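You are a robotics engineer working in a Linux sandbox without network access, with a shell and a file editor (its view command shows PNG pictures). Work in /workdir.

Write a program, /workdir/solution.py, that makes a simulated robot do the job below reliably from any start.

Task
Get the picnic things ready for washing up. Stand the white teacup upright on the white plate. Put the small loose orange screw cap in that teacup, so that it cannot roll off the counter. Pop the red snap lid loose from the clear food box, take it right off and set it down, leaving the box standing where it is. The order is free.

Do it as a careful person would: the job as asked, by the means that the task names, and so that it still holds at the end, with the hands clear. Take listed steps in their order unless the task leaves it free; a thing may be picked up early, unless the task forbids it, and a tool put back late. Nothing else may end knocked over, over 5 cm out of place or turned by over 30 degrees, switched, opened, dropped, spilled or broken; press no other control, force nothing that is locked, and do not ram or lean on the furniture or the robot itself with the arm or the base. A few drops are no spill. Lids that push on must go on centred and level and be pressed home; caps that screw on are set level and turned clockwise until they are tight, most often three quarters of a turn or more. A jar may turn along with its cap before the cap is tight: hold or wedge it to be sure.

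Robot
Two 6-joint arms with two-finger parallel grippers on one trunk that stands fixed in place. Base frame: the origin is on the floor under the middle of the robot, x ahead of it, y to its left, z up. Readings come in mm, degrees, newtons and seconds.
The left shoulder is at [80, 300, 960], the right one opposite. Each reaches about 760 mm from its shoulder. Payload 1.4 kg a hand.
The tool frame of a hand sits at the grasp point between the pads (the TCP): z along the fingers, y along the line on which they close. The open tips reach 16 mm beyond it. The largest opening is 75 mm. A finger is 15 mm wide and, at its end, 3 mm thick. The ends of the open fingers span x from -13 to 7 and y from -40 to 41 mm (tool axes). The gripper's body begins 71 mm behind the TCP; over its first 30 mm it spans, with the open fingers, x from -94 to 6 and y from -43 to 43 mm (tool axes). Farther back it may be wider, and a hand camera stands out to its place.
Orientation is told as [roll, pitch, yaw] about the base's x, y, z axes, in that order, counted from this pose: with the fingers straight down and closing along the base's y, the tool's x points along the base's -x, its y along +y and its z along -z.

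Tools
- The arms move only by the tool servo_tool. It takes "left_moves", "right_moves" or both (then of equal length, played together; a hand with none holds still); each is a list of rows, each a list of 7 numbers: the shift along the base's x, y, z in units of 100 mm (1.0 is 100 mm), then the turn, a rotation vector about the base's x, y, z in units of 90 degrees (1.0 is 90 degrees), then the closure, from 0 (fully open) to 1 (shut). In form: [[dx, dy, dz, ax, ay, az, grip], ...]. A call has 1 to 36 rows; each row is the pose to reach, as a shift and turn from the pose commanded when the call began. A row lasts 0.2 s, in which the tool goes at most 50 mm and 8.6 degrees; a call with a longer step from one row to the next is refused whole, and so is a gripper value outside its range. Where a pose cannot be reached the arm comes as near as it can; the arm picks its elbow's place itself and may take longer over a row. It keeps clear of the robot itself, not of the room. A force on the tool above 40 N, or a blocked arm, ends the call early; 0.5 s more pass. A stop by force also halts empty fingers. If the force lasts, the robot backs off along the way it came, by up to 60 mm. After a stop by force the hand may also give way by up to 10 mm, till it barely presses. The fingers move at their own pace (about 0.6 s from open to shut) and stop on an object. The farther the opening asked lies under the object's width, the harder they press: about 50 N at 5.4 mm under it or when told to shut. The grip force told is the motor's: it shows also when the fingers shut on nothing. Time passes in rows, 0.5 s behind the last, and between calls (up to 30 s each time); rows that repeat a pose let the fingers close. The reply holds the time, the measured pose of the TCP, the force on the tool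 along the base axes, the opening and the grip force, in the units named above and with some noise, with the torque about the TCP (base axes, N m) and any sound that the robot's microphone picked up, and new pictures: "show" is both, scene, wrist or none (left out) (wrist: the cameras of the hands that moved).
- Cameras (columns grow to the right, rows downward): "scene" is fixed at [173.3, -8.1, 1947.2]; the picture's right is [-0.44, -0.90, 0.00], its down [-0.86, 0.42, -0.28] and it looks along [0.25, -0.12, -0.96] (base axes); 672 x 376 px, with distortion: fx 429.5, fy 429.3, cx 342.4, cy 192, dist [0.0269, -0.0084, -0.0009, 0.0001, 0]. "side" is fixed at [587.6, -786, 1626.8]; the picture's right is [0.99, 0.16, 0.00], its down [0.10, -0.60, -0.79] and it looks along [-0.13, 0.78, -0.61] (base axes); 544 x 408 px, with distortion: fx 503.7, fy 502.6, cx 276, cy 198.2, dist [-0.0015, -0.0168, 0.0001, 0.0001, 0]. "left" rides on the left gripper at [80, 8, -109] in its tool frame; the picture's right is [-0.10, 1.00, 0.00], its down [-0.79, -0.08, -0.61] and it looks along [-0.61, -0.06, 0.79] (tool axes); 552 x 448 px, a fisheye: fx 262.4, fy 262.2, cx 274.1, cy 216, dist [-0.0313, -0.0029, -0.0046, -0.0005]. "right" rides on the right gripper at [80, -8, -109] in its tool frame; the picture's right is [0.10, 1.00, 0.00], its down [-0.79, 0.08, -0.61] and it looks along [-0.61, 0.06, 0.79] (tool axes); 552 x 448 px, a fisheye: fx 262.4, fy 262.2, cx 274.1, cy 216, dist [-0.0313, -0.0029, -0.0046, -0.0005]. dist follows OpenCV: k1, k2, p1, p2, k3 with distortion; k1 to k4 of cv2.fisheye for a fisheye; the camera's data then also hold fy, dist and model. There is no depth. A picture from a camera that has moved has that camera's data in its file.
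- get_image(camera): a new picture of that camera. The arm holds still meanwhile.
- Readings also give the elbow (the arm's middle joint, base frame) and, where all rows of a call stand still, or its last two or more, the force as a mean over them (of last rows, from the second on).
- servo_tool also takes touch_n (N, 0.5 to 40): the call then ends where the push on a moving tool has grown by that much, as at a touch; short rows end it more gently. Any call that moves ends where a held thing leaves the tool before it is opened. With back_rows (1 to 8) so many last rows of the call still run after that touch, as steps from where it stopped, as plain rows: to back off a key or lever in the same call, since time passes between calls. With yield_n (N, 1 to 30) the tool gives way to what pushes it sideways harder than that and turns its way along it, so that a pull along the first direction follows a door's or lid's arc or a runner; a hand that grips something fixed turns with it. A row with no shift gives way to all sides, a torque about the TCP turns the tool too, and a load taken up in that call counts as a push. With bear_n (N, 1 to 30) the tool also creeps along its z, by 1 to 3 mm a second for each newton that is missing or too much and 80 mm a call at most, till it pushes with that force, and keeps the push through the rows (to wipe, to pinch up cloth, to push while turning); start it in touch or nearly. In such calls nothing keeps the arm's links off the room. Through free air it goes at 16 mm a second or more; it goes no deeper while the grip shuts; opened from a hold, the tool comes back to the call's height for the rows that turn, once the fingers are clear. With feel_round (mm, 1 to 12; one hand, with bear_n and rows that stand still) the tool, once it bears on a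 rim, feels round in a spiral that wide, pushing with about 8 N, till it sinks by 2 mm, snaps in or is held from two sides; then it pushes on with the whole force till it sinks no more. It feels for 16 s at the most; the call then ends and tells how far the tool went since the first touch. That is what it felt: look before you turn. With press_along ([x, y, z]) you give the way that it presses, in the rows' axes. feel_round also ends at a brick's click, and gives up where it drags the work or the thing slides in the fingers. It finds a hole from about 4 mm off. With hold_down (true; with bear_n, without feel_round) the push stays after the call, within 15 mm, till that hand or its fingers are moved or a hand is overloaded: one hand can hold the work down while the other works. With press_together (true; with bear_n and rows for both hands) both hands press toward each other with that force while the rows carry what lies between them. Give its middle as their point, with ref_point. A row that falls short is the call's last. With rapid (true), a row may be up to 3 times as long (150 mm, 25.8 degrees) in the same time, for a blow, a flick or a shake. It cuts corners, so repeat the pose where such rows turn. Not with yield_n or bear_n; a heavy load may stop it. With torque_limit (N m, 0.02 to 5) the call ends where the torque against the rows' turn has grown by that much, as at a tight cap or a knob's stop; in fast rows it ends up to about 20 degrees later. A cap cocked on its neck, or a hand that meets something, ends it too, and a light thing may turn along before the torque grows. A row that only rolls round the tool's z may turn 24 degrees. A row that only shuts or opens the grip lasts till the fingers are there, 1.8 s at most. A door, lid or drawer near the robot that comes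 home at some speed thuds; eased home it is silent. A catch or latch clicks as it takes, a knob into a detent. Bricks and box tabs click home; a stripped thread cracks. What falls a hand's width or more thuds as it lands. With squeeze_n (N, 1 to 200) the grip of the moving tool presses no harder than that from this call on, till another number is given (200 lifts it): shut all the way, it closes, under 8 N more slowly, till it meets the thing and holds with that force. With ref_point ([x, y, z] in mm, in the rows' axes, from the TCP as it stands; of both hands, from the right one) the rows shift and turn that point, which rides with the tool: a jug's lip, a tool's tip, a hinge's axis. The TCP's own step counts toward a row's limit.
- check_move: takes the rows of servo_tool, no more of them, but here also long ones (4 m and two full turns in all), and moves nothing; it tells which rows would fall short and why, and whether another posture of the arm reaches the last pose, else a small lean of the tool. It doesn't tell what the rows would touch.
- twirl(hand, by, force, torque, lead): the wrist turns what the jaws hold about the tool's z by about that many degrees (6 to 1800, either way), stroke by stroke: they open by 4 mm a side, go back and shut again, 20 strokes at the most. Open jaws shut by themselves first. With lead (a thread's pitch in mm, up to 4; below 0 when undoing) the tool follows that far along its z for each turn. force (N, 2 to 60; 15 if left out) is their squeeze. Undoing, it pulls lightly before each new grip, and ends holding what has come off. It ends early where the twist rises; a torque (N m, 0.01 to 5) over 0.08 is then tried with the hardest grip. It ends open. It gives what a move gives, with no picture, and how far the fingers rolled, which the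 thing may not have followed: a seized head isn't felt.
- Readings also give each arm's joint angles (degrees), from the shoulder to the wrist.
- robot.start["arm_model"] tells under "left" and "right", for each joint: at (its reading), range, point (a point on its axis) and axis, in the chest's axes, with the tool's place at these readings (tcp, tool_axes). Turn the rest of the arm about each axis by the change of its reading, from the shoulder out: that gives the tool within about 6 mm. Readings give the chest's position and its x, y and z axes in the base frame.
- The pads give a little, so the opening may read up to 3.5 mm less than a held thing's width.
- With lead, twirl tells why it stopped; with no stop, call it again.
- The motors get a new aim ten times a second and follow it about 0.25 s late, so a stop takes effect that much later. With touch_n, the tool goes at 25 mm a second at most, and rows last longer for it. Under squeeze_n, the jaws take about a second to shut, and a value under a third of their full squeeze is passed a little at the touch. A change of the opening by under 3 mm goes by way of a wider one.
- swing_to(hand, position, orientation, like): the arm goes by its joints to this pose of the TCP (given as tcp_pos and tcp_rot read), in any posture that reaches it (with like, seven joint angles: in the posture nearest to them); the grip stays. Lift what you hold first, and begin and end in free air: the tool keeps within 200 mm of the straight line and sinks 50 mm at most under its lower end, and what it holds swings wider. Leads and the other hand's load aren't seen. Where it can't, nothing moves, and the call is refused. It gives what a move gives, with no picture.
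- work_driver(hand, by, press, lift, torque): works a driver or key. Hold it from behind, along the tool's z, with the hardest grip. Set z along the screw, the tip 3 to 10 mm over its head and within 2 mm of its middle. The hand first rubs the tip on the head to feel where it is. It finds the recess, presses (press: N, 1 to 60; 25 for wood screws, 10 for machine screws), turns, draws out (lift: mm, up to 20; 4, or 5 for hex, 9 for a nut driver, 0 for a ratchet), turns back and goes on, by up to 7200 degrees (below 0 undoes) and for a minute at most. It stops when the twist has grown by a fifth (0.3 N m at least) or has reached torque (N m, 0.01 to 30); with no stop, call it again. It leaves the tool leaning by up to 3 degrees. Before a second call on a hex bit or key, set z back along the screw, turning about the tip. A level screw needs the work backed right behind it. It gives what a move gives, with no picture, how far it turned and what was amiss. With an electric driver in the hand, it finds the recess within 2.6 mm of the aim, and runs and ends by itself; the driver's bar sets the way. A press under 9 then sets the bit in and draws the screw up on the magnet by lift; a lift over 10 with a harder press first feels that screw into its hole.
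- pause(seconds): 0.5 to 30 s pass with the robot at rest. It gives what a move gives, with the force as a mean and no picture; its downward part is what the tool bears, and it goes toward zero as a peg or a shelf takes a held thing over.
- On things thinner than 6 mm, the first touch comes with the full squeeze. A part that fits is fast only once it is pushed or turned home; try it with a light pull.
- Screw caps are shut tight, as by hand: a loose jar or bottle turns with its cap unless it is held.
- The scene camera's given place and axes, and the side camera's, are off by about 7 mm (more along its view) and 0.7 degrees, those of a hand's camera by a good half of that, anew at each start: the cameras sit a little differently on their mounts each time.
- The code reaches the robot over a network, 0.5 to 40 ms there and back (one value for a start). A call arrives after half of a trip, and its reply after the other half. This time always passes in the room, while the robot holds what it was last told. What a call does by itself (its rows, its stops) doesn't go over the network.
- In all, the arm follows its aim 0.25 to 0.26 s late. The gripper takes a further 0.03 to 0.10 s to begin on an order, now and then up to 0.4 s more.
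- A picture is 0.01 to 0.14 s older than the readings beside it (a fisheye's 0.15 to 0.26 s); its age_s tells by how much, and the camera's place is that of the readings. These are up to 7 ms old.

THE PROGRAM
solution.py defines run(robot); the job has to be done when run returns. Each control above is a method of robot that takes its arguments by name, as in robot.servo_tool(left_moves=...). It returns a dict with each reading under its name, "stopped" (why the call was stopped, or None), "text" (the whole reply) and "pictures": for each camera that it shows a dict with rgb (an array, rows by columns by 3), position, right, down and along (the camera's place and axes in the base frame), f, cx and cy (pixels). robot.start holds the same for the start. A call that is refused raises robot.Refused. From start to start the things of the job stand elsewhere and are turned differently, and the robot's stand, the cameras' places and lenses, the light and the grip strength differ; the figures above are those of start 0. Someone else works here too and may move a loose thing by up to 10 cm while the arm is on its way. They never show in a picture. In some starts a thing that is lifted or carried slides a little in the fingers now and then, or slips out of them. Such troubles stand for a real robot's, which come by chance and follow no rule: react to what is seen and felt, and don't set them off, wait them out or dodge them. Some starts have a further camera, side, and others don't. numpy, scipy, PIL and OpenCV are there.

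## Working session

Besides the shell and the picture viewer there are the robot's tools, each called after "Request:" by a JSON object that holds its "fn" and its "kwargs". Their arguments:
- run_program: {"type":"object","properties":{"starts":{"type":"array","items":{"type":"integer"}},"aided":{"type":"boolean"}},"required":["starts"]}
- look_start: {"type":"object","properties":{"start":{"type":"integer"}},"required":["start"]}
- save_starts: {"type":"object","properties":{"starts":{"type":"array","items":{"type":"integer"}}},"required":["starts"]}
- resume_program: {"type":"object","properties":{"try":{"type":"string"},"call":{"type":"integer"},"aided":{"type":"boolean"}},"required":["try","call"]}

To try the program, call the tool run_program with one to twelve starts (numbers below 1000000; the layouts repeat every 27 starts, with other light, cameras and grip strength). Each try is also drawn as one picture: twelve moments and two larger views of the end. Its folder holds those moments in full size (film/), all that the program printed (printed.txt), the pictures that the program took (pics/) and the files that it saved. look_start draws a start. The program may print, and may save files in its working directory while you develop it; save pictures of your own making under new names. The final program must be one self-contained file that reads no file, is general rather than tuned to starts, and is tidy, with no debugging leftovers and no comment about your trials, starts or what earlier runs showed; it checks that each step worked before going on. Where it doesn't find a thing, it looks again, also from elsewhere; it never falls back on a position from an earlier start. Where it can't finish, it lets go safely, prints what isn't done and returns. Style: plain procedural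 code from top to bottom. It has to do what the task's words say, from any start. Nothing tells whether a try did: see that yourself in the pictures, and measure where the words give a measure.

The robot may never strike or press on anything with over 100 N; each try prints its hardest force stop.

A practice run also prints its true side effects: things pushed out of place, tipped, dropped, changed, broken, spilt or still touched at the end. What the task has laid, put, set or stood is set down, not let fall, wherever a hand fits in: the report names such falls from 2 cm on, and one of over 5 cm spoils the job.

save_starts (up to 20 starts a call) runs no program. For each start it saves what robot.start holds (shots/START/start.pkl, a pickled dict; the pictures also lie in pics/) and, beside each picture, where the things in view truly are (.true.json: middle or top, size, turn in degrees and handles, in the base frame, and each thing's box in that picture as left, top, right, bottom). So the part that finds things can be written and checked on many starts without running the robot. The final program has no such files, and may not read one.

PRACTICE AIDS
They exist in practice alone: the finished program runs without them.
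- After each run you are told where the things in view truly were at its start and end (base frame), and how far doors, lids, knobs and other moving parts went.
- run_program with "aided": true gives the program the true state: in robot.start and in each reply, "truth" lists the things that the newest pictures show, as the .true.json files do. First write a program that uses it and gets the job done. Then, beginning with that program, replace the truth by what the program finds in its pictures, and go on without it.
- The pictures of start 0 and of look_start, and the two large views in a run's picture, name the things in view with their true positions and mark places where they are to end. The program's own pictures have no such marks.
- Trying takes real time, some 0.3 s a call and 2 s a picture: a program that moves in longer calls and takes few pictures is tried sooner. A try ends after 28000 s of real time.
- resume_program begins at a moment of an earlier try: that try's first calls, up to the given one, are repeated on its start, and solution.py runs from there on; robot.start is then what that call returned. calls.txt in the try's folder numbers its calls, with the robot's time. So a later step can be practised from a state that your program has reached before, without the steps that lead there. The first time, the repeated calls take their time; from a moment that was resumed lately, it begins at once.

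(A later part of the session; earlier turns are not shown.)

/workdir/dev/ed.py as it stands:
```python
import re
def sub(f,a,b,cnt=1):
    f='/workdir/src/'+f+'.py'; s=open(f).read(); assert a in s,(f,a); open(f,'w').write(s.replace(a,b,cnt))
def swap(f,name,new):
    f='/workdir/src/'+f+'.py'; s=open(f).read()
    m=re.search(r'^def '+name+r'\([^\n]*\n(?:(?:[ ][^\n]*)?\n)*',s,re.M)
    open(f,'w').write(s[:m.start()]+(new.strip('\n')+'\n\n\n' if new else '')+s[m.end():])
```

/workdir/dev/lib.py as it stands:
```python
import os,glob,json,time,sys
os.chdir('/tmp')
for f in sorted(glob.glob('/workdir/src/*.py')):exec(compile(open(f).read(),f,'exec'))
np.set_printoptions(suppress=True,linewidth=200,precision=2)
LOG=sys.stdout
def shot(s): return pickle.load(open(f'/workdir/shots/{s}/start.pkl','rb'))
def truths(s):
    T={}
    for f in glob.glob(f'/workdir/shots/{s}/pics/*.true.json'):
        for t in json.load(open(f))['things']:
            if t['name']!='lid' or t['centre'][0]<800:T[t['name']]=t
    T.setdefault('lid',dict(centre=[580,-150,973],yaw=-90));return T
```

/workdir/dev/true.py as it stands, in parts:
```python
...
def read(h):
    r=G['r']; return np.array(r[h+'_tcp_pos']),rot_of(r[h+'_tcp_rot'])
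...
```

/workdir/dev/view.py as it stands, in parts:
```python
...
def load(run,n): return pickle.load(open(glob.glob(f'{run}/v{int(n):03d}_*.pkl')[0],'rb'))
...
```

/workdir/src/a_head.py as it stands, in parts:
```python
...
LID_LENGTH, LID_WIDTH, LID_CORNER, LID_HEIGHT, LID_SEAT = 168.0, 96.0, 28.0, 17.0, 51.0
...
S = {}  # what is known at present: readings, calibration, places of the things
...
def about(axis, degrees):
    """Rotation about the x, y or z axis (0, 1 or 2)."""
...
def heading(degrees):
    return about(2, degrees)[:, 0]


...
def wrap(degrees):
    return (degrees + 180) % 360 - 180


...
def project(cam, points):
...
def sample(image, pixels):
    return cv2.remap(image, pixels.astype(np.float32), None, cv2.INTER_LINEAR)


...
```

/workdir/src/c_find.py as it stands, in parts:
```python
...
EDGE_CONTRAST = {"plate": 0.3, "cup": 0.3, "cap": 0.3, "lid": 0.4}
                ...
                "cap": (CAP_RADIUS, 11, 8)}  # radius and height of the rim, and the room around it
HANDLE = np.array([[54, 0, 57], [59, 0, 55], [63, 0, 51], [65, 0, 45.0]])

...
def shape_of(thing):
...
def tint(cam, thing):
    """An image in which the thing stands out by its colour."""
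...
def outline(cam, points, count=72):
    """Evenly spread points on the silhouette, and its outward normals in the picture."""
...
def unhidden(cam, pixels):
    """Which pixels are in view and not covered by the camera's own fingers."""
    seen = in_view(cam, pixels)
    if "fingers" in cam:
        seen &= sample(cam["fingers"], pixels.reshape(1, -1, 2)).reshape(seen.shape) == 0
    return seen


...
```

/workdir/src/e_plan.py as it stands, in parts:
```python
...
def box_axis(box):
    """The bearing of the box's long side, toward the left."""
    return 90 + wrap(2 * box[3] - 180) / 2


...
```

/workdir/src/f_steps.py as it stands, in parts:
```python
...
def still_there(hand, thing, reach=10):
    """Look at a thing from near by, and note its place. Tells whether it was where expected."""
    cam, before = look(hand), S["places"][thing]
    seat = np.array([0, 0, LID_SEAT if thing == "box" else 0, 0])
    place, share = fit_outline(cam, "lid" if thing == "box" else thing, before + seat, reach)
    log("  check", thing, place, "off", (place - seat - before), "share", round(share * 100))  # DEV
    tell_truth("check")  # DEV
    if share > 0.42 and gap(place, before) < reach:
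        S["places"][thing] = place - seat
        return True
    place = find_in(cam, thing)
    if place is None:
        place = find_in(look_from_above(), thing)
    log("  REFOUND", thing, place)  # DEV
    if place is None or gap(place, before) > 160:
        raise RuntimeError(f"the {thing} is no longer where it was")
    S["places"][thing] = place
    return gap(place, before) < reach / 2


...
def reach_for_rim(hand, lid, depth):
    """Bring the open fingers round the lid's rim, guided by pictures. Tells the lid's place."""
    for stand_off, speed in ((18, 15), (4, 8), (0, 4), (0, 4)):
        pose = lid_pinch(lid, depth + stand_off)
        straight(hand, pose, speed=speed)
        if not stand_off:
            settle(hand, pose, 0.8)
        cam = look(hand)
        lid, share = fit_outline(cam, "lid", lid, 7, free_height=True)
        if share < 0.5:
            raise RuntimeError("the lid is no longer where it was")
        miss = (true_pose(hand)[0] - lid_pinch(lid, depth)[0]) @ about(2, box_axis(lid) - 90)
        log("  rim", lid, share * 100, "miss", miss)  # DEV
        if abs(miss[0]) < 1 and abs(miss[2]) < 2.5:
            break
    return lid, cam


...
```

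View /workdir/dev/a.png

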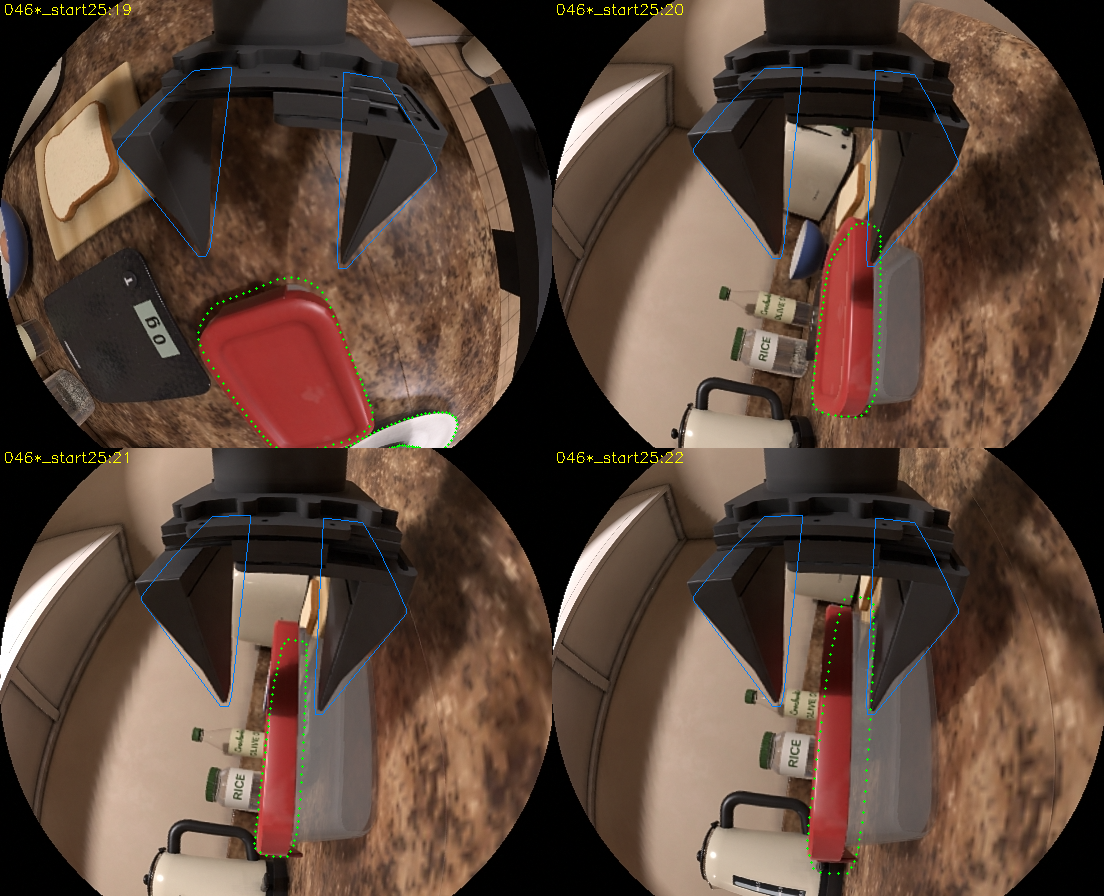

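```bash
cd /workdir; python3 - <<'E'
exec(open('dev/ed.py').read())
swap('c_find','fit_outline','''
def fit_outline(cam, thing, guess, reach, loose=False):
    """The place that fits best within reach of the guess, and the share of the outline seen there.

    A loose lid may ride high and askew on the box; its height is then that of its near side's middle.
    """
    image, shape, place = tint(cam, thing), shape_of(thing), np.r_[guess, 0.0, 0.0]
    pixels_per_mm = cam["f"] / np.linalg.norm(place[:3] - cam["position"])
    free = np.array([1, 1, loose, thing == "lid", loose, loose], float)
    spans = [1, 1, 0.6, 0.3, 0.15, 0.15] if loose else [1, 0.6, 0.3, 0.15]
    trust = loose * LOOSE_TRUST * pixels_per_mm

    def axes_at(place):
        return about(2, place[3]) @ about(1, place[4]) @ about(0, place[5])

    for span in np.maximum(np.array(spans) * reach * pixels_per_mm, 2.5):
        edge, normals = outline(cam, shape @ axes_at(place).T + place[:3])
        pixels = project(cam, edge)
        offsets = np.arange(-span - 1.5, span + 1.6, 0.25)
        probes = pixels[:, None] + offsets[:, None] * normals[:, None]
        values, seen = sample(image, probes), unhidden(cam, probes)
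        drop = (values[:, :-12] - values[:, 12:]) * (seen[:, :-12] & seen[:, 12:])
        sharp = (values[:, 3:-9] - values[:, 9:-3]) * (drop > EDGE_CONTRAST[thing])
        offset = offsets[6:-6][(sharp * (1 - 0.4 * (offsets[6:-6] / span)**2)).argmax(1)]
        found = sharp.max(1) > 0
        if found.sum() < 12:
            return np.array(guess, float), 0.0
        local = (edge - place[:3]) @ axes_at(place)

        def misses(change):
            tried = place + change * free
            moved = project(cam, local @ axes_at(tried).T + tried[:3]) - pixels
            return np.r_[((moved * normals).sum(1) - offset)[found], 0.05 * change + trust * (tried - np.r_[guess, 0, 0])]

        fit = least_squares(misses, np.zeros(6), loss="cauchy", f_scale=max(0.8, span / 3))
        place = place + fit.x * free
        agree = np.abs(fit.fun[:-6]) < 1 + (1 + 0.012 * np.ptp(shape[:, 0])) * pixels_per_mm
        share = agree.sum() / max(unhidden(cam, pixels).sum(), len(pixels) / 2)
    S["tilt"] = place[4:].copy()  # DEV
    across = axes_at(place)[:, 1]
    place[2] -= np.sign(across[0]) * across[2] * LID_WIDTH / 2
    return place[:4], share
''')
sub('c_find','HANDLE = np','LOOSE_TRUST = np.array([0.1, 0.1, 0.1, 0.2, 0.1, 0.4])  # in the guess, as mm of outline for each mm or degree\nHANDLE = np')
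sub('f_steps','free_height=True','loose=True')
E
cat > dev/t_lid.py <<'E'
exec(open('/workdir/dev/view.py').read().split("if __name__")[0])
import re
log=lambda *a:None
def lidtruth(d):
    for t in d['truth']:
        if t['name']=='lid' and t['centre'][0]<800: return t
def cases(pats):
    for pat in pats:
      for run in sorted(glob.glob('/workdir/runs/'+pat)):
        L=open(run+'/log.txt').read().split('\n'); off=None; popped=False; n=None; k=0
        for i,l in enumerate(L):
            m=re.match(r'\s+picture (\d+)',l)
            if m: n=int(m[1])
            if l.startswith('  check box') and not popped:
                d=load(run,n); t=lidtruth(d); p=np.array(eval(re.search(r'\[.*?\]',l)[0])); off=np.r_[p[:2]-t['centre'][:2],0,wrap(2*(p[3]-t['yaw']))/2]
            if 'POPPED' in l and 'False' in l: popped=True
            if l.startswith('POP') : popped=False
            if popped and (l.startswith('  check box') or l.startswith('  rim')):
                d=load(run,n); t=lidtruth(d)
                if t: yield run.split('/')[-1],n,d,np.r_[t['centre'][:2],t['centre'][2]-8,t['yaw']+180]+off,t
            if l.startswith('  foot') or 'TROUBLE' in l: popped=False
if __name__=='__main__':
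  rng=np.random.default_rng(0)
  for run,n,d,want,t in cases(sys.argv[1:]):
    out=[]
    for loose in (False,True):
        g=want+[rng.normal()*2,rng.normal()*2,0,rng.normal()];g[2]=967
        p,sh=fit_outline(d['cam'],'lid',g,10,loose)
        e=p-want;e[3]=wrap(2*e[3])/2
        out.append(f"{np.round(e,1).tolist()} {sh:.2f}")
    print(run,n,'z',t['centre'][2],'t',t['tilt'],*out,S['tilt'].round(1))
E
python3 dev/t_lid.py "046_*" "036_start[25]"
```

```text
046_start13 16 z 975.0 t 0 [0.5, -0.5, 0.0, -0.2] 0.79 [0.2, -1.1, 1.6, -0.5] 0.79 [ 0.6 -0.2]
046_start13 17 z 975.0 t 0 [-1.0, 0.4, 0.0, -0.5] 0.98 [-1.2, 0.4, 0.2, 0.1] 0.98 [-0.4  0.9]
046_start13 18 z 975.0 t 0 [-2.8, 1.0, 0.0, 0.8] 0.93 [0.6, 0.5, -1.0, -1.4] 0.93 [ 0.1 -0.3]
046_start13 19 z 975.0 t 0 [-2.8, 1.0, 0.0, 1.1] 0.90 [0.3, -0.1, -0.9, -0.7] 0.89 [ 0.3 -0.1]
046_start13 20 z 975.0 t 0 [-1.9, 1.6, 0.0, 1.4] 0.88 [-1.2, 1.7, -0.2, 0.3] 0.89 [0.2 0.1]
046_start13 21 z 975.0 t 0 [-4.0, 3.0, 0.0, 0.5] 0.88 [1.4, -0.6, -1.2, -1.3] 0.92 [ 0.3 -0.4]
046_start13 22 z 975.0 t 0 [-2.5, 1.5, 0.0, 1.4] 0.90 [2.0, -1.3, -1.2, -0.4] 0.90 [ 0.4 -0.2]
046_start13 23 z 975.0 t 0 [-3.2, 0.7, 0.0, 1.9] 0.90 [-0.5, 0.4, -0.8, 0.4] 0.92 [ 0.1 -0.1]
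046_start16 17 z 975.0 t 0 [0.2, -0.3, 0.0, 0.1] 0.79 [-0.3, -1.6, 3.3, -0.4] 0.82 [1.6 0.3]
046_start16 18 z 975.0 t 0 [0.1, 0.9, 0.0, -0.4] 0.91 [-0.8, 1.2, 0.7, 0.0] 0.91 [-0.1  0.3]
046_start16 19 z 975.0 t 0 [-1.2, 2.0, 0.0, 0.1] 0.89 [1.9, -1.3, -0.8, -0.4] 0.89 [ 0.2 -0.3]
046_start16 20 z 975.0 t 0 [-1.2, 2.3, 0.0, 0.8] 0.86 [-0.8, 1.9, -0.3, 1.0] 0.88 [-0.3  0.1]
046_start16 21 z 975.0 t 0 [-0.6, 0.2, 0.0, 1.5] 0.88 [0.1, -0.1, -0.3, 0.9] 0.89 [0.  0.1]
046_start22 19 z 975.0 t 0 [0.4, -0.1, 0.0, 0.3] 0.91 [-0.0, -0.8, 0.7, 0.1] 0.94 [ 1.  -1.3]
046_start22 20 z 975.0 t 0 [-0.8, 1.1, 0.0, 0.6] 0.98 [-0.8, 1.1, 0.1, 0.7] 0.97 [-0.2  0.5]
046_start22 21 z 975.0 t 0 [-1.8, 2.1, 0.0, 1.3] 0.90 [-0.4, 1.8, -0.4, 0.2] 0.92 [ 0.  -0.2]
046_start22 22 z 975.0 t 0 [-1.2, 1.8, 0.0, 1.2] 0.90 [-0.3, 1.6, -0.3, 0.5] 0.92 [ 0. -0.]
046_start22 23 z 975.0 t 0 [-0.8, 1.5, 0.0, 0.9] 0.92 [-0.1, 1.3, -0.2, 0.5] 0.92 [ 0. -0.]
046_start25 19 z 978.0 t 4 [1.5, 0.4, -3.0, 2.0] 0.79 [-0.1, -1.8, 3.9, -0.0] 0.82 [3.3 2.6]
046_start25 20 z 978.0 t 4 [9.3, 3.1, -3.0, 5.4] 0.74 [-2.1, 0.2, 3.4, 0.6] 0.97 [2.8 3.9]
046_start25 21 z 978.0 t 4 [26.5, 4.3, -3.0, 15.7] 0.81 [-4.3, 1.6, 2.9, 4.5] 0.94 [2.2 3.3]
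046_start25 22 z 978.0 t 4 [24.2, 8.6, -3.0, 15.0] 0.83 [-3.4, -0.5, 2.6, 2.2] 0.92 [2.2 6.9]
046_start25 23 z 978.0 t 4 [27.6, 12.7, -3.0, 19.0] 0.85 [-1.1, -1.3, 2.3, 7.6] 0.90 [1.8 6.3]
046_start25 24 z 978.0 t 4 [27.5, 11.2, -3.0, 18.2] 0.88 [0.3, -0.2, 2.0, 7.8] 0.90 [1.8 2.4]
046_start6 19 z 975.0 t 0 [-0.0, -0.6, 0.0, -0.9] 0.83 [-0.3, -1.2, 0.9, -1.2] 0.79 [ 1.4 -0.2]
046_start6 20 z 975.0 t 0 [-0.1, 0.8, 0.0, -0.4] 0.91 [0.8, 0.5, -0.6, -0.6] 0.88 [-0.1  0.3]
046_start6 21 z 975.0 t 0 [-1.3, 2.0, 0.0, -0.4] 0.88 [0.9, 1.1, -0.6, -1.9] 0.89 [ 0.2 -0.2]
046_start6 22 z 975.0 t 0 [-0.5, 1.8, 0.0, -0.4] 0.88 [0.9, 1.3, -0.4, -1.6] 0.89 [ 0.3 -0.4]
046_start6 23 z 975.0 t 0 [-0.9, 1.4, 0.0, -0.5] 0.89 [-0.1, 1.1, -0.2, -0.6] 0.89 [-0.  -0.1]
046_start9 23 z 975.0 t 0 [-0.7, 0.1, 0.0, -0.3] 0.86 [-1.1, -0.6, 2.4, -0.6] 0.86 [0.9 0.2]
046_start9 24 z 975.0 t 0 [-1.4, 1.2, 0.0, 0.2] 0.94 [0.1, 1.0, -0.8, 0.3] 0.94 [-0.1 -0.1]
046_start9 25 z 975.0 t 0 [-3.5, 2.5, 0.0, 0.4] 0.89 [0.3, 0.8, -0.9, -2.2] 0.89 [ 0.4 -0.2]
046_start9 26 z 975.0 t 0 [-2.9, 2.4, 0.0, 0.9] 0.89 [-0.5, 1.8, -0.7, -1.0] 0.89 [0.1 0.1]
046_start9 27 z 975.0 t 0 [-2.5, 1.6, 0.0, 0.9] 0.86 [-1.8, 1.8, -0.2, 0.2] 0.89 [-0.   0.2]
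036_start2 19 z 975.0 t 0 [0.8, 0.1, 0.0, 0.3] 1.00 [0.4, -0.5, 2.9, -0.1] 1.00 [1.4 0.2]
036_start2 20 z 975.0 t 0 [0.5, 1.2, 0.0, 0.1] 0.90 [1.4, 0.8, -0.6, 0.4] 0.91 [-0.2  0.2]
036_start2 21 z 975.0 t 0 [-0.7, 1.7, 0.0, 2.5] 0.89 [3.5, 0.7, -1.2, -1.6] 0.92 [ 0.2 -0.2]
036_start2 22 z 975.0 t 0 [-0.2, 1.3, 0.0, 2.2] 0.89 [2.2, 0.7, -0.7, 0.7] 0.92 [-0.1 -0. ]
036_start2 23 z 975.0 t 0 [-0.5, 2.1, 0.0, 1.8] 0.88 [0.4, 1.3, -0.4, 2.0] 0.88 [-0.2  0.2]
036_start2 24 z 975.0 t 0 [0.0, 2.2, 0.0, 1.7] 0.90 [2.0, 1.6, -0.6, -0.2] 0.88 [0.1 0.2]
036_start5 21 z 975.0 t 0 [0.8, -0.3, 0.0, -0.3] 0.96 [0.1, -1.1, 4.4, -1.1] 0.98 [1.8 1.5]
036_start5 22 z 975.0 t 0 [-0.4, 1.9, 0.0, -1.0] 0.92 [-1.8, 2.1, 0.8, 0.0] 0.92 [-0.4  0.6]
036_start5 23 z 975.0 t 0 [-1.2, 3.1, 0.0, -0.9] 0.92 [0.4, 2.7, -0.5, -1.9] 0.92 [-0. -0.]
036_start5 24 z 975.0 t 0 [-1.1, 2.9, 0.0, -0.4] 0.92 [0.1, 2.3, -0.5, -1.3] 0.92 [-0.1  0.2]
036_start5 25 z 975.0 t 0 [-0.8, 2.1, 0.0, -0.7] 0.90 [-0.7, 2.2, -0.1, -0.2] 0.90 [-0.2  0.1]
```

```bash
cd /workdir; cat > /tmp/t2.py <<'E'
exec(open('/workdir/dev/t_lid.py').read().split("if __name__=='__main__':\n  rng")[0])
C=list(cases(["046_*","036_start[25]"]))
by={}
for c in C: by.setdefault(c[0],[]).append(c)
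def near(p): return (p[:3]-48*heading(box_axis(p)-90))
for name,T in dict(old=[0,0,0,0,30,30],a=[.1,.1,.1,.2,.1,.4],b=[0,.1,0,1,0,.4],c=[0,0,0,2,0,.4],d=[0,.5,0,0,0,.4],e=[0,.5,0,1,0,.4],f=[0,0,0,1,1,.4]).items():
    LOOSE_TRUST=np.array(T,float); rng=np.random.default_rng(0); out=[]
    for run,cs in by.items():
        E=[]
        for _,n,d,want,t in cs[3:]:
            for k in range(3):
                g=want+[rng.normal()*2,rng.normal()*1.2,0,rng.normal()*.8];g[2]=967
                p,sh=fit_outline(d['cam'],'lid',g,7,True); E.append((near(p)-near(want))[0])
        out.append(f"{np.mean(E):5.1f}±{np.std(E):.1f}")
    print(f"{name:4s}",*out)
print(list(by))
E
python3 /tmp/t2.py
```

```text
old   -1.1±0.3   0.6±0.3  -0.4±0.2  27.7±2.7  -0.6±0.3  -0.7±0.3   1.9±0.2   1.0±0.4
a      0.4±1.1   0.7±0.9  -0.0±0.2   0.4±2.6   0.2±0.3  -1.1±0.4   1.7±0.6   0.5±1.0
b     -0.0±0.8   0.8±1.1  -0.2±0.5   1.5±3.5  -0.6±0.6  -1.3±0.4   2.5±0.9  -0.4±0.2
c      0.0±0.9   0.6±1.0  -0.2±0.4   4.2±4.6  -0.8±0.8  -1.3±0.3   2.5±1.0  -0.5±0.3
d      0.8±0.6   0.4±1.1   0.4±0.5   0.9±3.0   1.6±0.8  -0.9±0.7   2.2±0.6   1.0±1.2
e      0.2±0.8   0.5±0.9  -0.2±0.4   1.0±2.6   0.3±0.9  -1.1±0.4   2.6±1.1  -0.0±0.6
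f     -0.0±0.8   0.6±1.1  -0.3±0.4   1.3±3.6  -0.6±0.6  -1.3±0.3   2.4±0.9  -0.3±0.2
['046_start13', '046_start16', '046_start22', '046_start25', '046_start6', '046_start9', '036_start2', '036_start5']
```

```bash
cd /workdir; ls; ls src dev; wc -l src/*.py; cat dev/build.sh
```

```text
dev
pics
runs
shots
solution.py
src
start0
dev:
V.npy
a.png
base.py
build.sh
cam.py
cams.pkl
e1.py
e10.py
e11.py
e12.py
e13.py
e14.py
e2.py
e3.py
e4.py
e5.py
e6.py
e7.py
e8.py
e9.py
ed.py
err.pkl
ev.sh
fitlid.py
kin.py
lg.sh
lib.py
m0.png
m1.png
m2.png
mk.sh
poses.pkl
reg.py
res.sh
sheet.py
show.sh
src_bak1
src_bak2
src_bak3
summ.py
t1.py
t10.py
t11.py
t12.py
t13.py
t14.py
t15.py
t16.py
t17.py
t18.py
t19.py
t2.py
t20.py
t21.py
t22.py
t23.py
t24.py
t25.py
t26.py
t27.py
t28.py
t29.py
t3.py
t4.py
t5.py
t6.py
t7.py
t8.py
t9.py
t_lid.py
true.py
v3.py
view.py
x1.py
x2.py
x3.py
x4.py
xb.sh
xt.sh

src:
a_head.py
b_cal.py
c_find.py
d_move.py
e_plan.py
f_steps.py
z_run.py
  171 src/a_head.py
  216 src/b_cal.py
  226 src/c_find.py
  241 src/d_move.py
  179 src/e_plan.py
  396 src/f_steps.py
   88 src/z_run.py
 1517 total
cd /workdir; if [ "$1" = final ]; then cat src/*.py | grep -v '# DEV$' > solution.py; else cat src/*.py > solution.py; fi; python3 -m py_compile solution.py; rm -rf __pycache__
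```

```bash
cd /workdir; cat src/a_head.py src/b_cal.py
```

```text
"""Picnic things: cap into the teacup, teacup onto the plate, snap lid off the food box.

Units are mm and degrees, in the base frame. A pose is a pair (TCP, rotation matrix).
"""
import pickle  # DEV
import re

import cv2
import numpy as np
from scipy.optimize import least_squares
from scipy.spatial.transform import Rotation

HANDS = ("left", "right")
OTHER = {"left": "right", "right": "left"}
UP = np.array([0.0, 0.0, 1.0])
DOWN = np.diag([-1.0, 1.0, -1.0])

# The counter and the sizes of the things.
COUNTER = 914.0
FRONT_EDGE = 370.0
BACK_ROW = 715.0
PLATE_RADIUS, PLATE_HEIGHT, PLATE_FLOOR = 99.5, 20.0, 9.0
CUP_RADIUS, CUP_HEIGHT, CUP_FLOOR, CUP_TAPER = 43.0, 62.0, 8.0, 8.0
CUP_PROFILE = np.array([[18, 0], [19, 4], [29, 12], [36, 23], [40, 38], [43, 62.0]])
CAP_RADIUS, CAP_HEIGHT = 13.5, 16.0
LID_LENGTH, LID_WIDTH, LID_CORNER, LID_HEIGHT, LID_SEAT = 168.0, 96.0, 28.0, 17.0, 51.0
LID_FLAPS = 4.0  # how high the flaps at its corners keep the lid over the counter
LEAST_HOLD = {"cap": 11.0, "cup": 2.0, "box": 61.0, "lid": 11.0}  # openings under which a grip has failed

# The arms: links, limits and friction of yaw, shoulder, elbow, wrist, swing and roll.
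ARM_BASE = {"left": np.array([60.0, 300.0, 960.0]), "right": np.array([60.0, -300.0, 960.0])}
SHOULDER_OFFSET, ELBOW_BEND = 20.0, 13.78
LINKS = np.array([264.0, 252.3, 74.0])
WRIST_TO_TCP = np.array([44.3, 0.0, 166.2])
JOINT_LOW = np.array([-120.0, -88.0, 28.0, -88.0, 2.0, -118.0])
JOINT_HIGH = np.array([120.0, 118.0, 175.0, 88.0, 178.0, 118.0])
JOINT_STOPS = JOINT_LOW + [0, 0.3, -9, 0.3, 0.3, 0.3], JOINT_HIGH - 0.3
FRICTION = np.array([0.2, 0.55, 0.45, 0.4, 0.3, 0.3])
FULL_OPENING = 75.0
FINGER_OUTLINE = np.array([
    [8.3, 23.2, -62.7], [8.3, 22.1, -54.7], [8.3, 6.8, -17.7], [8.3, 3.2, -0.7], [8.3, 1.9, 9.9],
    [6.8, 0, 13.1], [-1.2, 0, 13.8], [-14.4, 0, 2.3], [-25.5, 0, -14.7], [-39.4, 0, -35.7]])

S = {}  # what is known at present: readings, calibration, places of the things
LOG = open("log.txt", "w", buffering=1)  # DEV
def log(*a): print(*[np.round(x, 1).tolist() if isinstance(x, (np.ndarray, float)) else x for x in a], file=LOG)  # DEV


# ---------------------------------------------------------------- geometry and kinematics

def about(axis, degrees):
    """Rotation about the x, y or z axis (0, 1 or 2)."""
    c, s = np.cos(np.radians(degrees)), np.sin(np.radians(degrees))
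    i, j = (axis + 1) % 3, (axis + 2) % 3
    rot = np.eye(3)
    rot[i, i], rot[i, j], rot[j, i], rot[j, j] = c, -s, s, c
    return rot


def turn(vector):
    return Rotation.from_rotvec(np.radians(vector)).as_matrix()


def turn_between(first, second):
    return np.degrees(Rotation.from_matrix(second @ first.T).as_rotvec())


def heading(degrees):
    return about(2, degrees)[:, 0]


def bearing(vector):
    return np.degrees(np.arctan2(vector[1], vector[0]))


def wrap(degrees):
    return (degrees + 180) % 360 - 180


def gap(first, second):
    """Distance as seen from above."""
    return np.linalg.norm(np.asarray(first)[..., :2] - np.asarray(second)[..., :2], axis=-1)


def attitude(azimuth, tilt, roll=0.0):
    """The tool pointing toward azimuth, raised by tilt from straight down."""
    return about(2, azimuth) @ about(1, -tilt) @ about(2, roll) @ DOWN


def pose_with(tool_point, place, rot):
    """The pose that puts a point of the tool frame at a place."""
    return place - rot @ tool_point, rot


def shifted(pose, shift):
    return pose[0] + shift, pose[1]


def forward(hand, q):
    pitch = q[1] + q[2] + q[3]
    slopes = np.radians([q[1], q[1] + q[2] - ELBOW_BEND, pitch])
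    wrist = [SHOULDER_OFFSET + LINKS @ np.sin(slopes), 0, LINKS @ np.cos(slopes)]
    plane = about(2, q[0])
    rot = plane @ about(1, pitch - 180) @ about(0, q[4] - 90) @ about(2, q[5]) @ DOWN
    return ARM_BASE[hand] + plane @ wrist + rot @ WRIST_TO_TCP, rot


def inverse(hand, pose):
    """Joint angles of a pose; out of reach, the elbow comes out straight."""
    wrist = pose[0] - pose[1] @ WRIST_TO_TCP - ARM_BASE[hand]
    yaw = bearing(wrist)
    m = about(2, -yaw) @ pose[1] @ DOWN
    pitch = np.arctan2(m[0, 2], m[2, 2]) + np.pi
    out = np.hypot(wrist[0], wrist[1]) - SHOULDER_OFFSET - LINKS[2] * np.sin(pitch)
    rise = wrist[2] - LINKS[2] * np.cos(pitch)
    upper, fore = LINKS[:2]
    bend = np.arccos(np.clip((out**2 + rise**2 - upper**2 - fore**2) / (2 * upper * fore), -1, 1))
    shoulder = np.arctan2(out, rise) - np.arctan2(fore * np.sin(bend), upper + fore * np.cos(bend))
    angles = [shoulder, bend, pitch - shoulder - bend,
              np.arccos(np.clip(m[1, 2], -1, 1)), np.arctan2(m[1, 0], m[1, 1])]
    return np.r_[yaw, np.degrees(angles) + [0, ELBOW_BEND, -ELBOW_BEND, 0, 0]]


# ---------------------------------------------------------------- cameras

def axes(cam):
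    return np.array([cam["right"], cam["down"], cam["along"]], float)


def placed(cam, position, frame):
    return {**cam, "position": position, "right": frame[0], "down": frame[1], "along": frame[2]}


def project(cam, points):
    v = (points - np.asarray(cam["position"])) @ axes(cam).T
    k = cam["dist"]
    if cam.get("model") == "fisheye":
        r = np.hypot(v[..., 0], v[..., 1]) + 1e-9
        t = np.arctan2(r, v[..., 2])
        u = np.minimum(t, 1.3)**2
        s = t * (1 + u * (k[0] + u * (k[1] + u * (k[2] + u * k[3])))) / r
        x, y = v[..., 0] * s, v[..., 1] * s
    else:
        a, b = v[..., 0] / v[..., 2], v[..., 1] / v[..., 2]
        u = a * a + b * b
        s = 1 + u * (k[0] + u * (k[1] + u * k[4]))
        x = a * s + 2 * k[2] * a * b + k[3] * (u + 2 * a * a)
        y = b * s + 2 * k[3] * a * b + k[2] * (u + 2 * b * b)
    return np.stack([cam["cx"] + cam["f"] * x, cam["cy"] + cam["fy"] * y], -1)


def in_view(cam, pixels):
    height, width = cam["rgb"].shape[:2]
    x, y = pixels[..., 0], pixels[..., 1]
    seen = (x > 1) & (x < width - 2) & (y > 1) & (y < height - 2)
    if cam.get("model") == "fisheye":
        seen &= np.hypot(x - cam["cx"], y - cam["cy"]) < cam["f"]
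    return seen


def sample(image, pixels):
    return cv2.remap(image, pixels.astype(np.float32), None, cv2.INTER_LINEAR)


def top_view(cam, image, z, xs, ys):
    """The image laid onto the level plane at z (rows along x), and where it is in view."""
    x, y = np.meshgrid(xs, ys, indexing="ij")
    pixels = project(cam, np.dstack([x, y, np.full(x.shape, z)]))
    return sample(image, pixels), in_view(cam, pixels)


# ---------------------------------------------------------------- calibration
# The readings and the cameras' given places are off. Each hand picture is matched with the
# scene picture by the counter's grain; a Kalman filter turns the matches into the errors of
# the scene camera (turn, shift) and of each arm (joints, hand, and a part that comes and goes).

CELL = 2.0
MAP_X, MAP_Y = np.arange(FRONT_EDGE - 20, 900, CELL), np.arange(-760, 600, CELL)
SCENE_SPREAD = [0.6, 0.6, 0.6, 6, 6, 10]
ARM_SPREAD = [0.8, 0.7, 1.3, 2.5, 1.8, 1.8, 0.4, 0.4, 0.4, 1, 1, 1.5, 0.4, 6, 6, 3]
PASSING_SPREAD = np.array([0.35, 0.35, 0.35, 1.0, 1.0, 1.0])
ARM_ERRORS = {"left": np.arange(6, 28), "right": np.arange(28, 50)}
BACKLASH = np.array([0.22, 0.06, 0.06, 0.12, 0.24, 0.22])
SAG = np.array([0, 0, 0, 0.6, 0.6, 0])


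def note_pose(hand, pose):
    change = inverse(hand, pose) - inverse(hand, S["read"].get(hand, pose))
    S["slack"][hand] = np.clip(S["slack"][hand] + change / 0.3, -1, 1)
    S["read"][hand] = pose


def note(reply):
    """Take in a reply's readings."""
    S["reply"] = reply
    S["truth"] = reply.get("truth") or S.get("truth")  # DEV
    for hand in HANDS:
        rot = Rotation.from_euler("xyz", reply[hand + "_tcp_rot"], degrees=True).as_matrix()
        note_pose(hand, (np.array(reply[hand + "_tcp_pos"], float), rot @ DOWN))


def read_joints(hand):
    return inverse(hand, S["read"][hand])


def opening(hand):
    return S["reply"][hand + "_opening"]


def joint_errors(hand, q, e):
    """Offsets, backlash on the side of the last motion, and the wrist's sag."""
    pitch, swing = np.radians([q[1:4].sum(), q[4]])
    lever = np.array([0, 0, 0, np.sin(pitch), -np.cos(pitch) * np.cos(swing), 0])
    return e[:6] - (1 + e[12]) * BACKLASH * S["slack"][hand] + SAG * lever


def corrected(hand, q, errors):
    e = errors[ARM_ERRORS[hand]]
    place, rot = forward(hand, q + joint_errors(hand, q, e))
    return place + rot @ e[9:12] + e[13:16] + e[19:], turn(e[16:19]) @ rot @ turn(e[6:9])


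def true_pose(hand):
    return corrected(hand, read_joints(hand), S["errors"])


def joints_for(hand, pose):
    """The joint readings at which the hand truly has this pose."""
    e = S["errors"][ARM_ERRORS[hand]]
    rot = turn(-e[16:19]) @ pose[1] @ turn(-e[6:9])
    q = inverse(hand, (pose[0] - rot @ e[9:12] - e[13:16] - e[19:], rot))
    return q - joint_errors(hand, q, e)


def scene_camera(cam, errors):
    return placed(cam, np.asarray(cam["position"]) + errors[3:6], axes(cam) @ turn(errors[:3]).T)


def hand_camera(hand, cam, errors):
    place, rot = corrected(hand, read_joints(hand), errors)
    offset, frame = S["mount"][hand]
    return placed(cam, place + rot @ offset, frame @ rot.T)


def measure_mount(hand, cam):
    """The camera's place in the tool frame, from the outline of the fingers in its picture."""
    place, rot = S["read"][hand]
    cam = placed(cam, (cam["position"] - place) @ rot, axes(cam) @ rot)
    points, steps = [], []
    for side in (1, -1):
        corners = (FINGER_OUTLINE + [0, opening(hand) / 2, 0]) * [1, side, 1]
        for a, b in zip(corners[:-1], corners[1:]):
            points.append(a + (np.arange(8) + 0.5)[:, None] / 8 * (b - a))
            steps.append(np.tile((b - a) * 0.01 * side, (8, 1)))
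    points, steps = np.vstack(points), np.vstack(steps)
    light = np.log(cv2.GaussianBlur(cam["rgb"].astype(np.float32), (0, 0), 0.6) + 20)
    light = 3 * light - 2 * light.mean(2, keepdims=True)
    along = project(cam, points + steps) - project(cam, points)
    length = np.linalg.norm(along, axis=1, keepdims=True)
    across = 0.8 * along[:, ::-1] * [1, -1] / length
    weight = np.sqrt(length.reshape(-1, 8).mean(1))
    best = np.zeros(3)
    for span, wide, deep in ((10, 21, 7), (1.5, 7, 9), (0.4, 5, 7)):
        line = np.linspace(-span, span, wide)
        grid = np.stack(np.meshgrid(line, line, np.linspace(-1.5 * span, 1.5 * span, deep)), -1)
        shifts = best + grid.reshape(-1, 3) @ axes(cam)
        pixels = project(cam, points + shifts[:, None])
        edge = sample(light, pixels + across) - sample(light, pixels - across)
        edge = np.linalg.norm(edge.reshape(len(shifts), -1, 8, 3).mean(2), axis=2)
        best = shifts[(np.sqrt(edge + 0.02) @ weight).argmax()]
    return cam["position"] - best, axes(cam)


def grain(gray, seen):
    """Band-passed log brightness: the counter's pattern without light and shade."""
    weight = seen.astype(np.float32)
    light = np.log(gray + 8) * weight
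    fine, broad = (cv2.GaussianBlur(light, (0, 0), s) / (cv2.GaussianBlur(weight, (0, 0), s) + 1e-4)
                   for s in (0.7, 4))
    return np.clip(fine - broad, -0.5, 0.5) * weight


def gray_of(cam):
    return cam["rgb"].astype(np.float32).mean(2)


def peak_offset(before, peak, after):
    return 0.5 * (before - after) / (before - 2 * peak + after - 1e-9)


def match_grain(scene, cam, search, half=11):
    """Places of the same patches of counter, as the scene camera and as the hand camera have them."""
    centre = cam["position"]
    span = min(330, 3.5 * (centre[2] - COUNTER) + 90)
    xs, ys = MAP_X[abs(MAP_X - centre[0]) < span], MAP_Y[abs(MAP_Y - centre[1]) < span]
    if min(len(xs), len(ys)) < 3 * half:
        return np.zeros((2, 0, 3))
    wide = [v[0] + CELL * np.arange(-search, len(v) + search) for v in (xs, ys)]
    pattern = grain(*top_view(scene, gray_of(scene), COUNTER, *wide))
    fine = [v[0] + CELL / 2 * (np.arange(2 * len(v)) - 0.5) for v in (xs, ys)]
    view, seen = top_view(cam, gray_of(cam), COUNTER, *fine)
    view = cv2.resize(cv2.GaussianBlur(view, (0, 0), 1.5), (len(ys), len(xs)), interpolation=cv2.INTER_AREA)
    seen = seen[::2, ::2] & seen[1::2, 1::2]
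    view, size, pairs = grain(view, seen), 2 * half + 1, []
    for i in range(0, len(xs) - size, half):
        for j in range(0, len(ys) - size, half):
            patch = view[i:i + size, j:j + size]
            if seen[i:i + size, j:j + size].mean() < 0.9 or patch.std() < 0.02:
                continue
            window = pattern[i:i + size + 2 * search, j:j + size + 2 * search]
            fit = cv2.matchTemplate(window, patch, cv2.TM_CCOEFF_NORMED)
            a, b = np.unravel_index(fit.argmax(), fit.shape)
            if fit[a, b] > 0.5 and 0 < min(a, b) and max(a, b) < 2 * search:
                shift = [a - search + peak_offset(*fit[a - 1:a + 2, b]),
                         b - search + peak_offset(*fit[a, b - 1:b + 2]), 0]
                spot = np.array([xs[i + half], ys[j + half], COUNTER])
                pairs.append([spot + CELL * np.array(shift), spot])
    return np.array(pairs).reshape(-1, 2, 3).transpose(1, 0, 2)


def plane_slopes(cam, spots):
    """How points seen on the counter move as the camera turns and shifts: (n, 2, 6)."""
    rays = spots - cam["position"]
    moves = np.stack([np.radians(np.cross(e, rays)) for e in np.eye(3)] + [e + 0 * rays for e in np.eye(3)], -1)
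    return moves[:, :2] - (rays[:, :2] / rays[:, 2:])[..., None] * moves[:, 2:]


def camera_slopes(hand, cam, errors):
    """How the hand camera turns and shifts with each error: (6, errors)."""
    slopes = np.zeros((6, len(errors)))
    here = hand_camera(hand, cam, errors)
    for k in ARM_ERRORS[hand]:
        there = hand_camera(hand, cam, errors + 0.01 * np.eye(len(errors))[k])
        slopes[:, k] = 100 * np.r_[turn_between(axes(here).T, axes(there).T), there["position"] - here["position"]]
    return slopes


def calibrate(hand, picture):
    """Learn from a hand picture; tells how many patches of counter agreed."""
    passing = ARM_ERRORS[hand][16:]
    q = read_joints(hand)
    keep = np.ones(len(S["errors"]))
    keep[passing] = 0.9 * np.exp(-np.abs(q - S["looked_from"].get(hand, q)).sum() / 60)
    prior, spread = S["errors"] * keep, S["spread"] * np.outer(keep, keep)
    spread[passing, passing] += (1 - keep[passing]**2) * PASSING_SPREAD**2
    S["errors"], S["spread"], S["looked_from"][hand] = prior, spread, q
    errors, agreed = prior, 0
    for search, tolerance in ((24, 5.0), (8, 3.0), (4, 1.5))[S["good_looks"][hand] >= 3:]:
        scene, cam = scene_camera(S["scene"], errors), hand_camera(hand, picture, errors)
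        there, here = match_grain(scene, cam, search)
        if len(here) < 10:
            return 0
        _, inliers = cv2.findHomography(*[(v - cam["position"])[:, :2] for v in (here, there)], cv2.RANSAC, tolerance)
        if inliers is None or inliers.sum() < 10:
            return 0
        there, here = there[inliers[:, 0] > 0], here[inliers[:, 0] > 0]
        slopes = plane_slopes(cam, here) @ camera_slopes(hand, picture, errors)
        slopes[..., :6] = -plane_slopes(scene, there)
        miss = (there - here)[:, :2] + slopes @ (errors - prior)
        noise = (0.6 + (gap(here, cam["position"]) / 300)**2) * np.sqrt(max(1, len(here) / 40))
        left = np.zeros(len(here))
        for _ in range(4):
            weight = 1 / noise**2 / (1 + left**2)
            certainty = np.linalg.inv(spread) + np.einsum("n,nai,naj->ij", weight, slopes, slopes)
            change = np.linalg.solve(certainty, np.einsum("n,nai,na->i", weight, slopes, miss))
            left = np.linalg.norm(miss - slopes @ change, axis=1)
        errors, agreed = prior + change, int((left < 1.5).sum())
    surprise = change @ np.linalg.solve(spread, change)
    log("    look", hand, agreed, len(here), "surprise", surprise, "moved", corrected(hand, q, errors)[0] - corrected(hand, q, prior)[0], "scene", errors[:6])  # DEV
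    if agreed < 10 or surprise > 2 * agreed + 20:
        return 0
    S["errors"], S["spread"] = errors, np.linalg.inv(certainty)
    S["good_looks"][hand] += agreed >= 25
    return agreed


def begin_calibration(start):
    spread = np.r_[SCENE_SPREAD, ARM_SPREAD, PASSING_SPREAD, ARM_SPREAD, PASSING_SPREAD]
    S.update(read={}, scene=start["pictures"]["scene"], errors=np.zeros(len(spread)),
             spread=np.diag(spread**2), looked_from={}, good_looks=dict.fromkeys(HANDS, 0),
             slack={hand: np.zeros(6) for hand in HANDS})
    note(start)
    S["mount"] = {hand: measure_mount(hand, start["pictures"][hand]) for hand in HANDS}
    for hand in HANDS:
        calibrate(hand, start["pictures"][hand])
```

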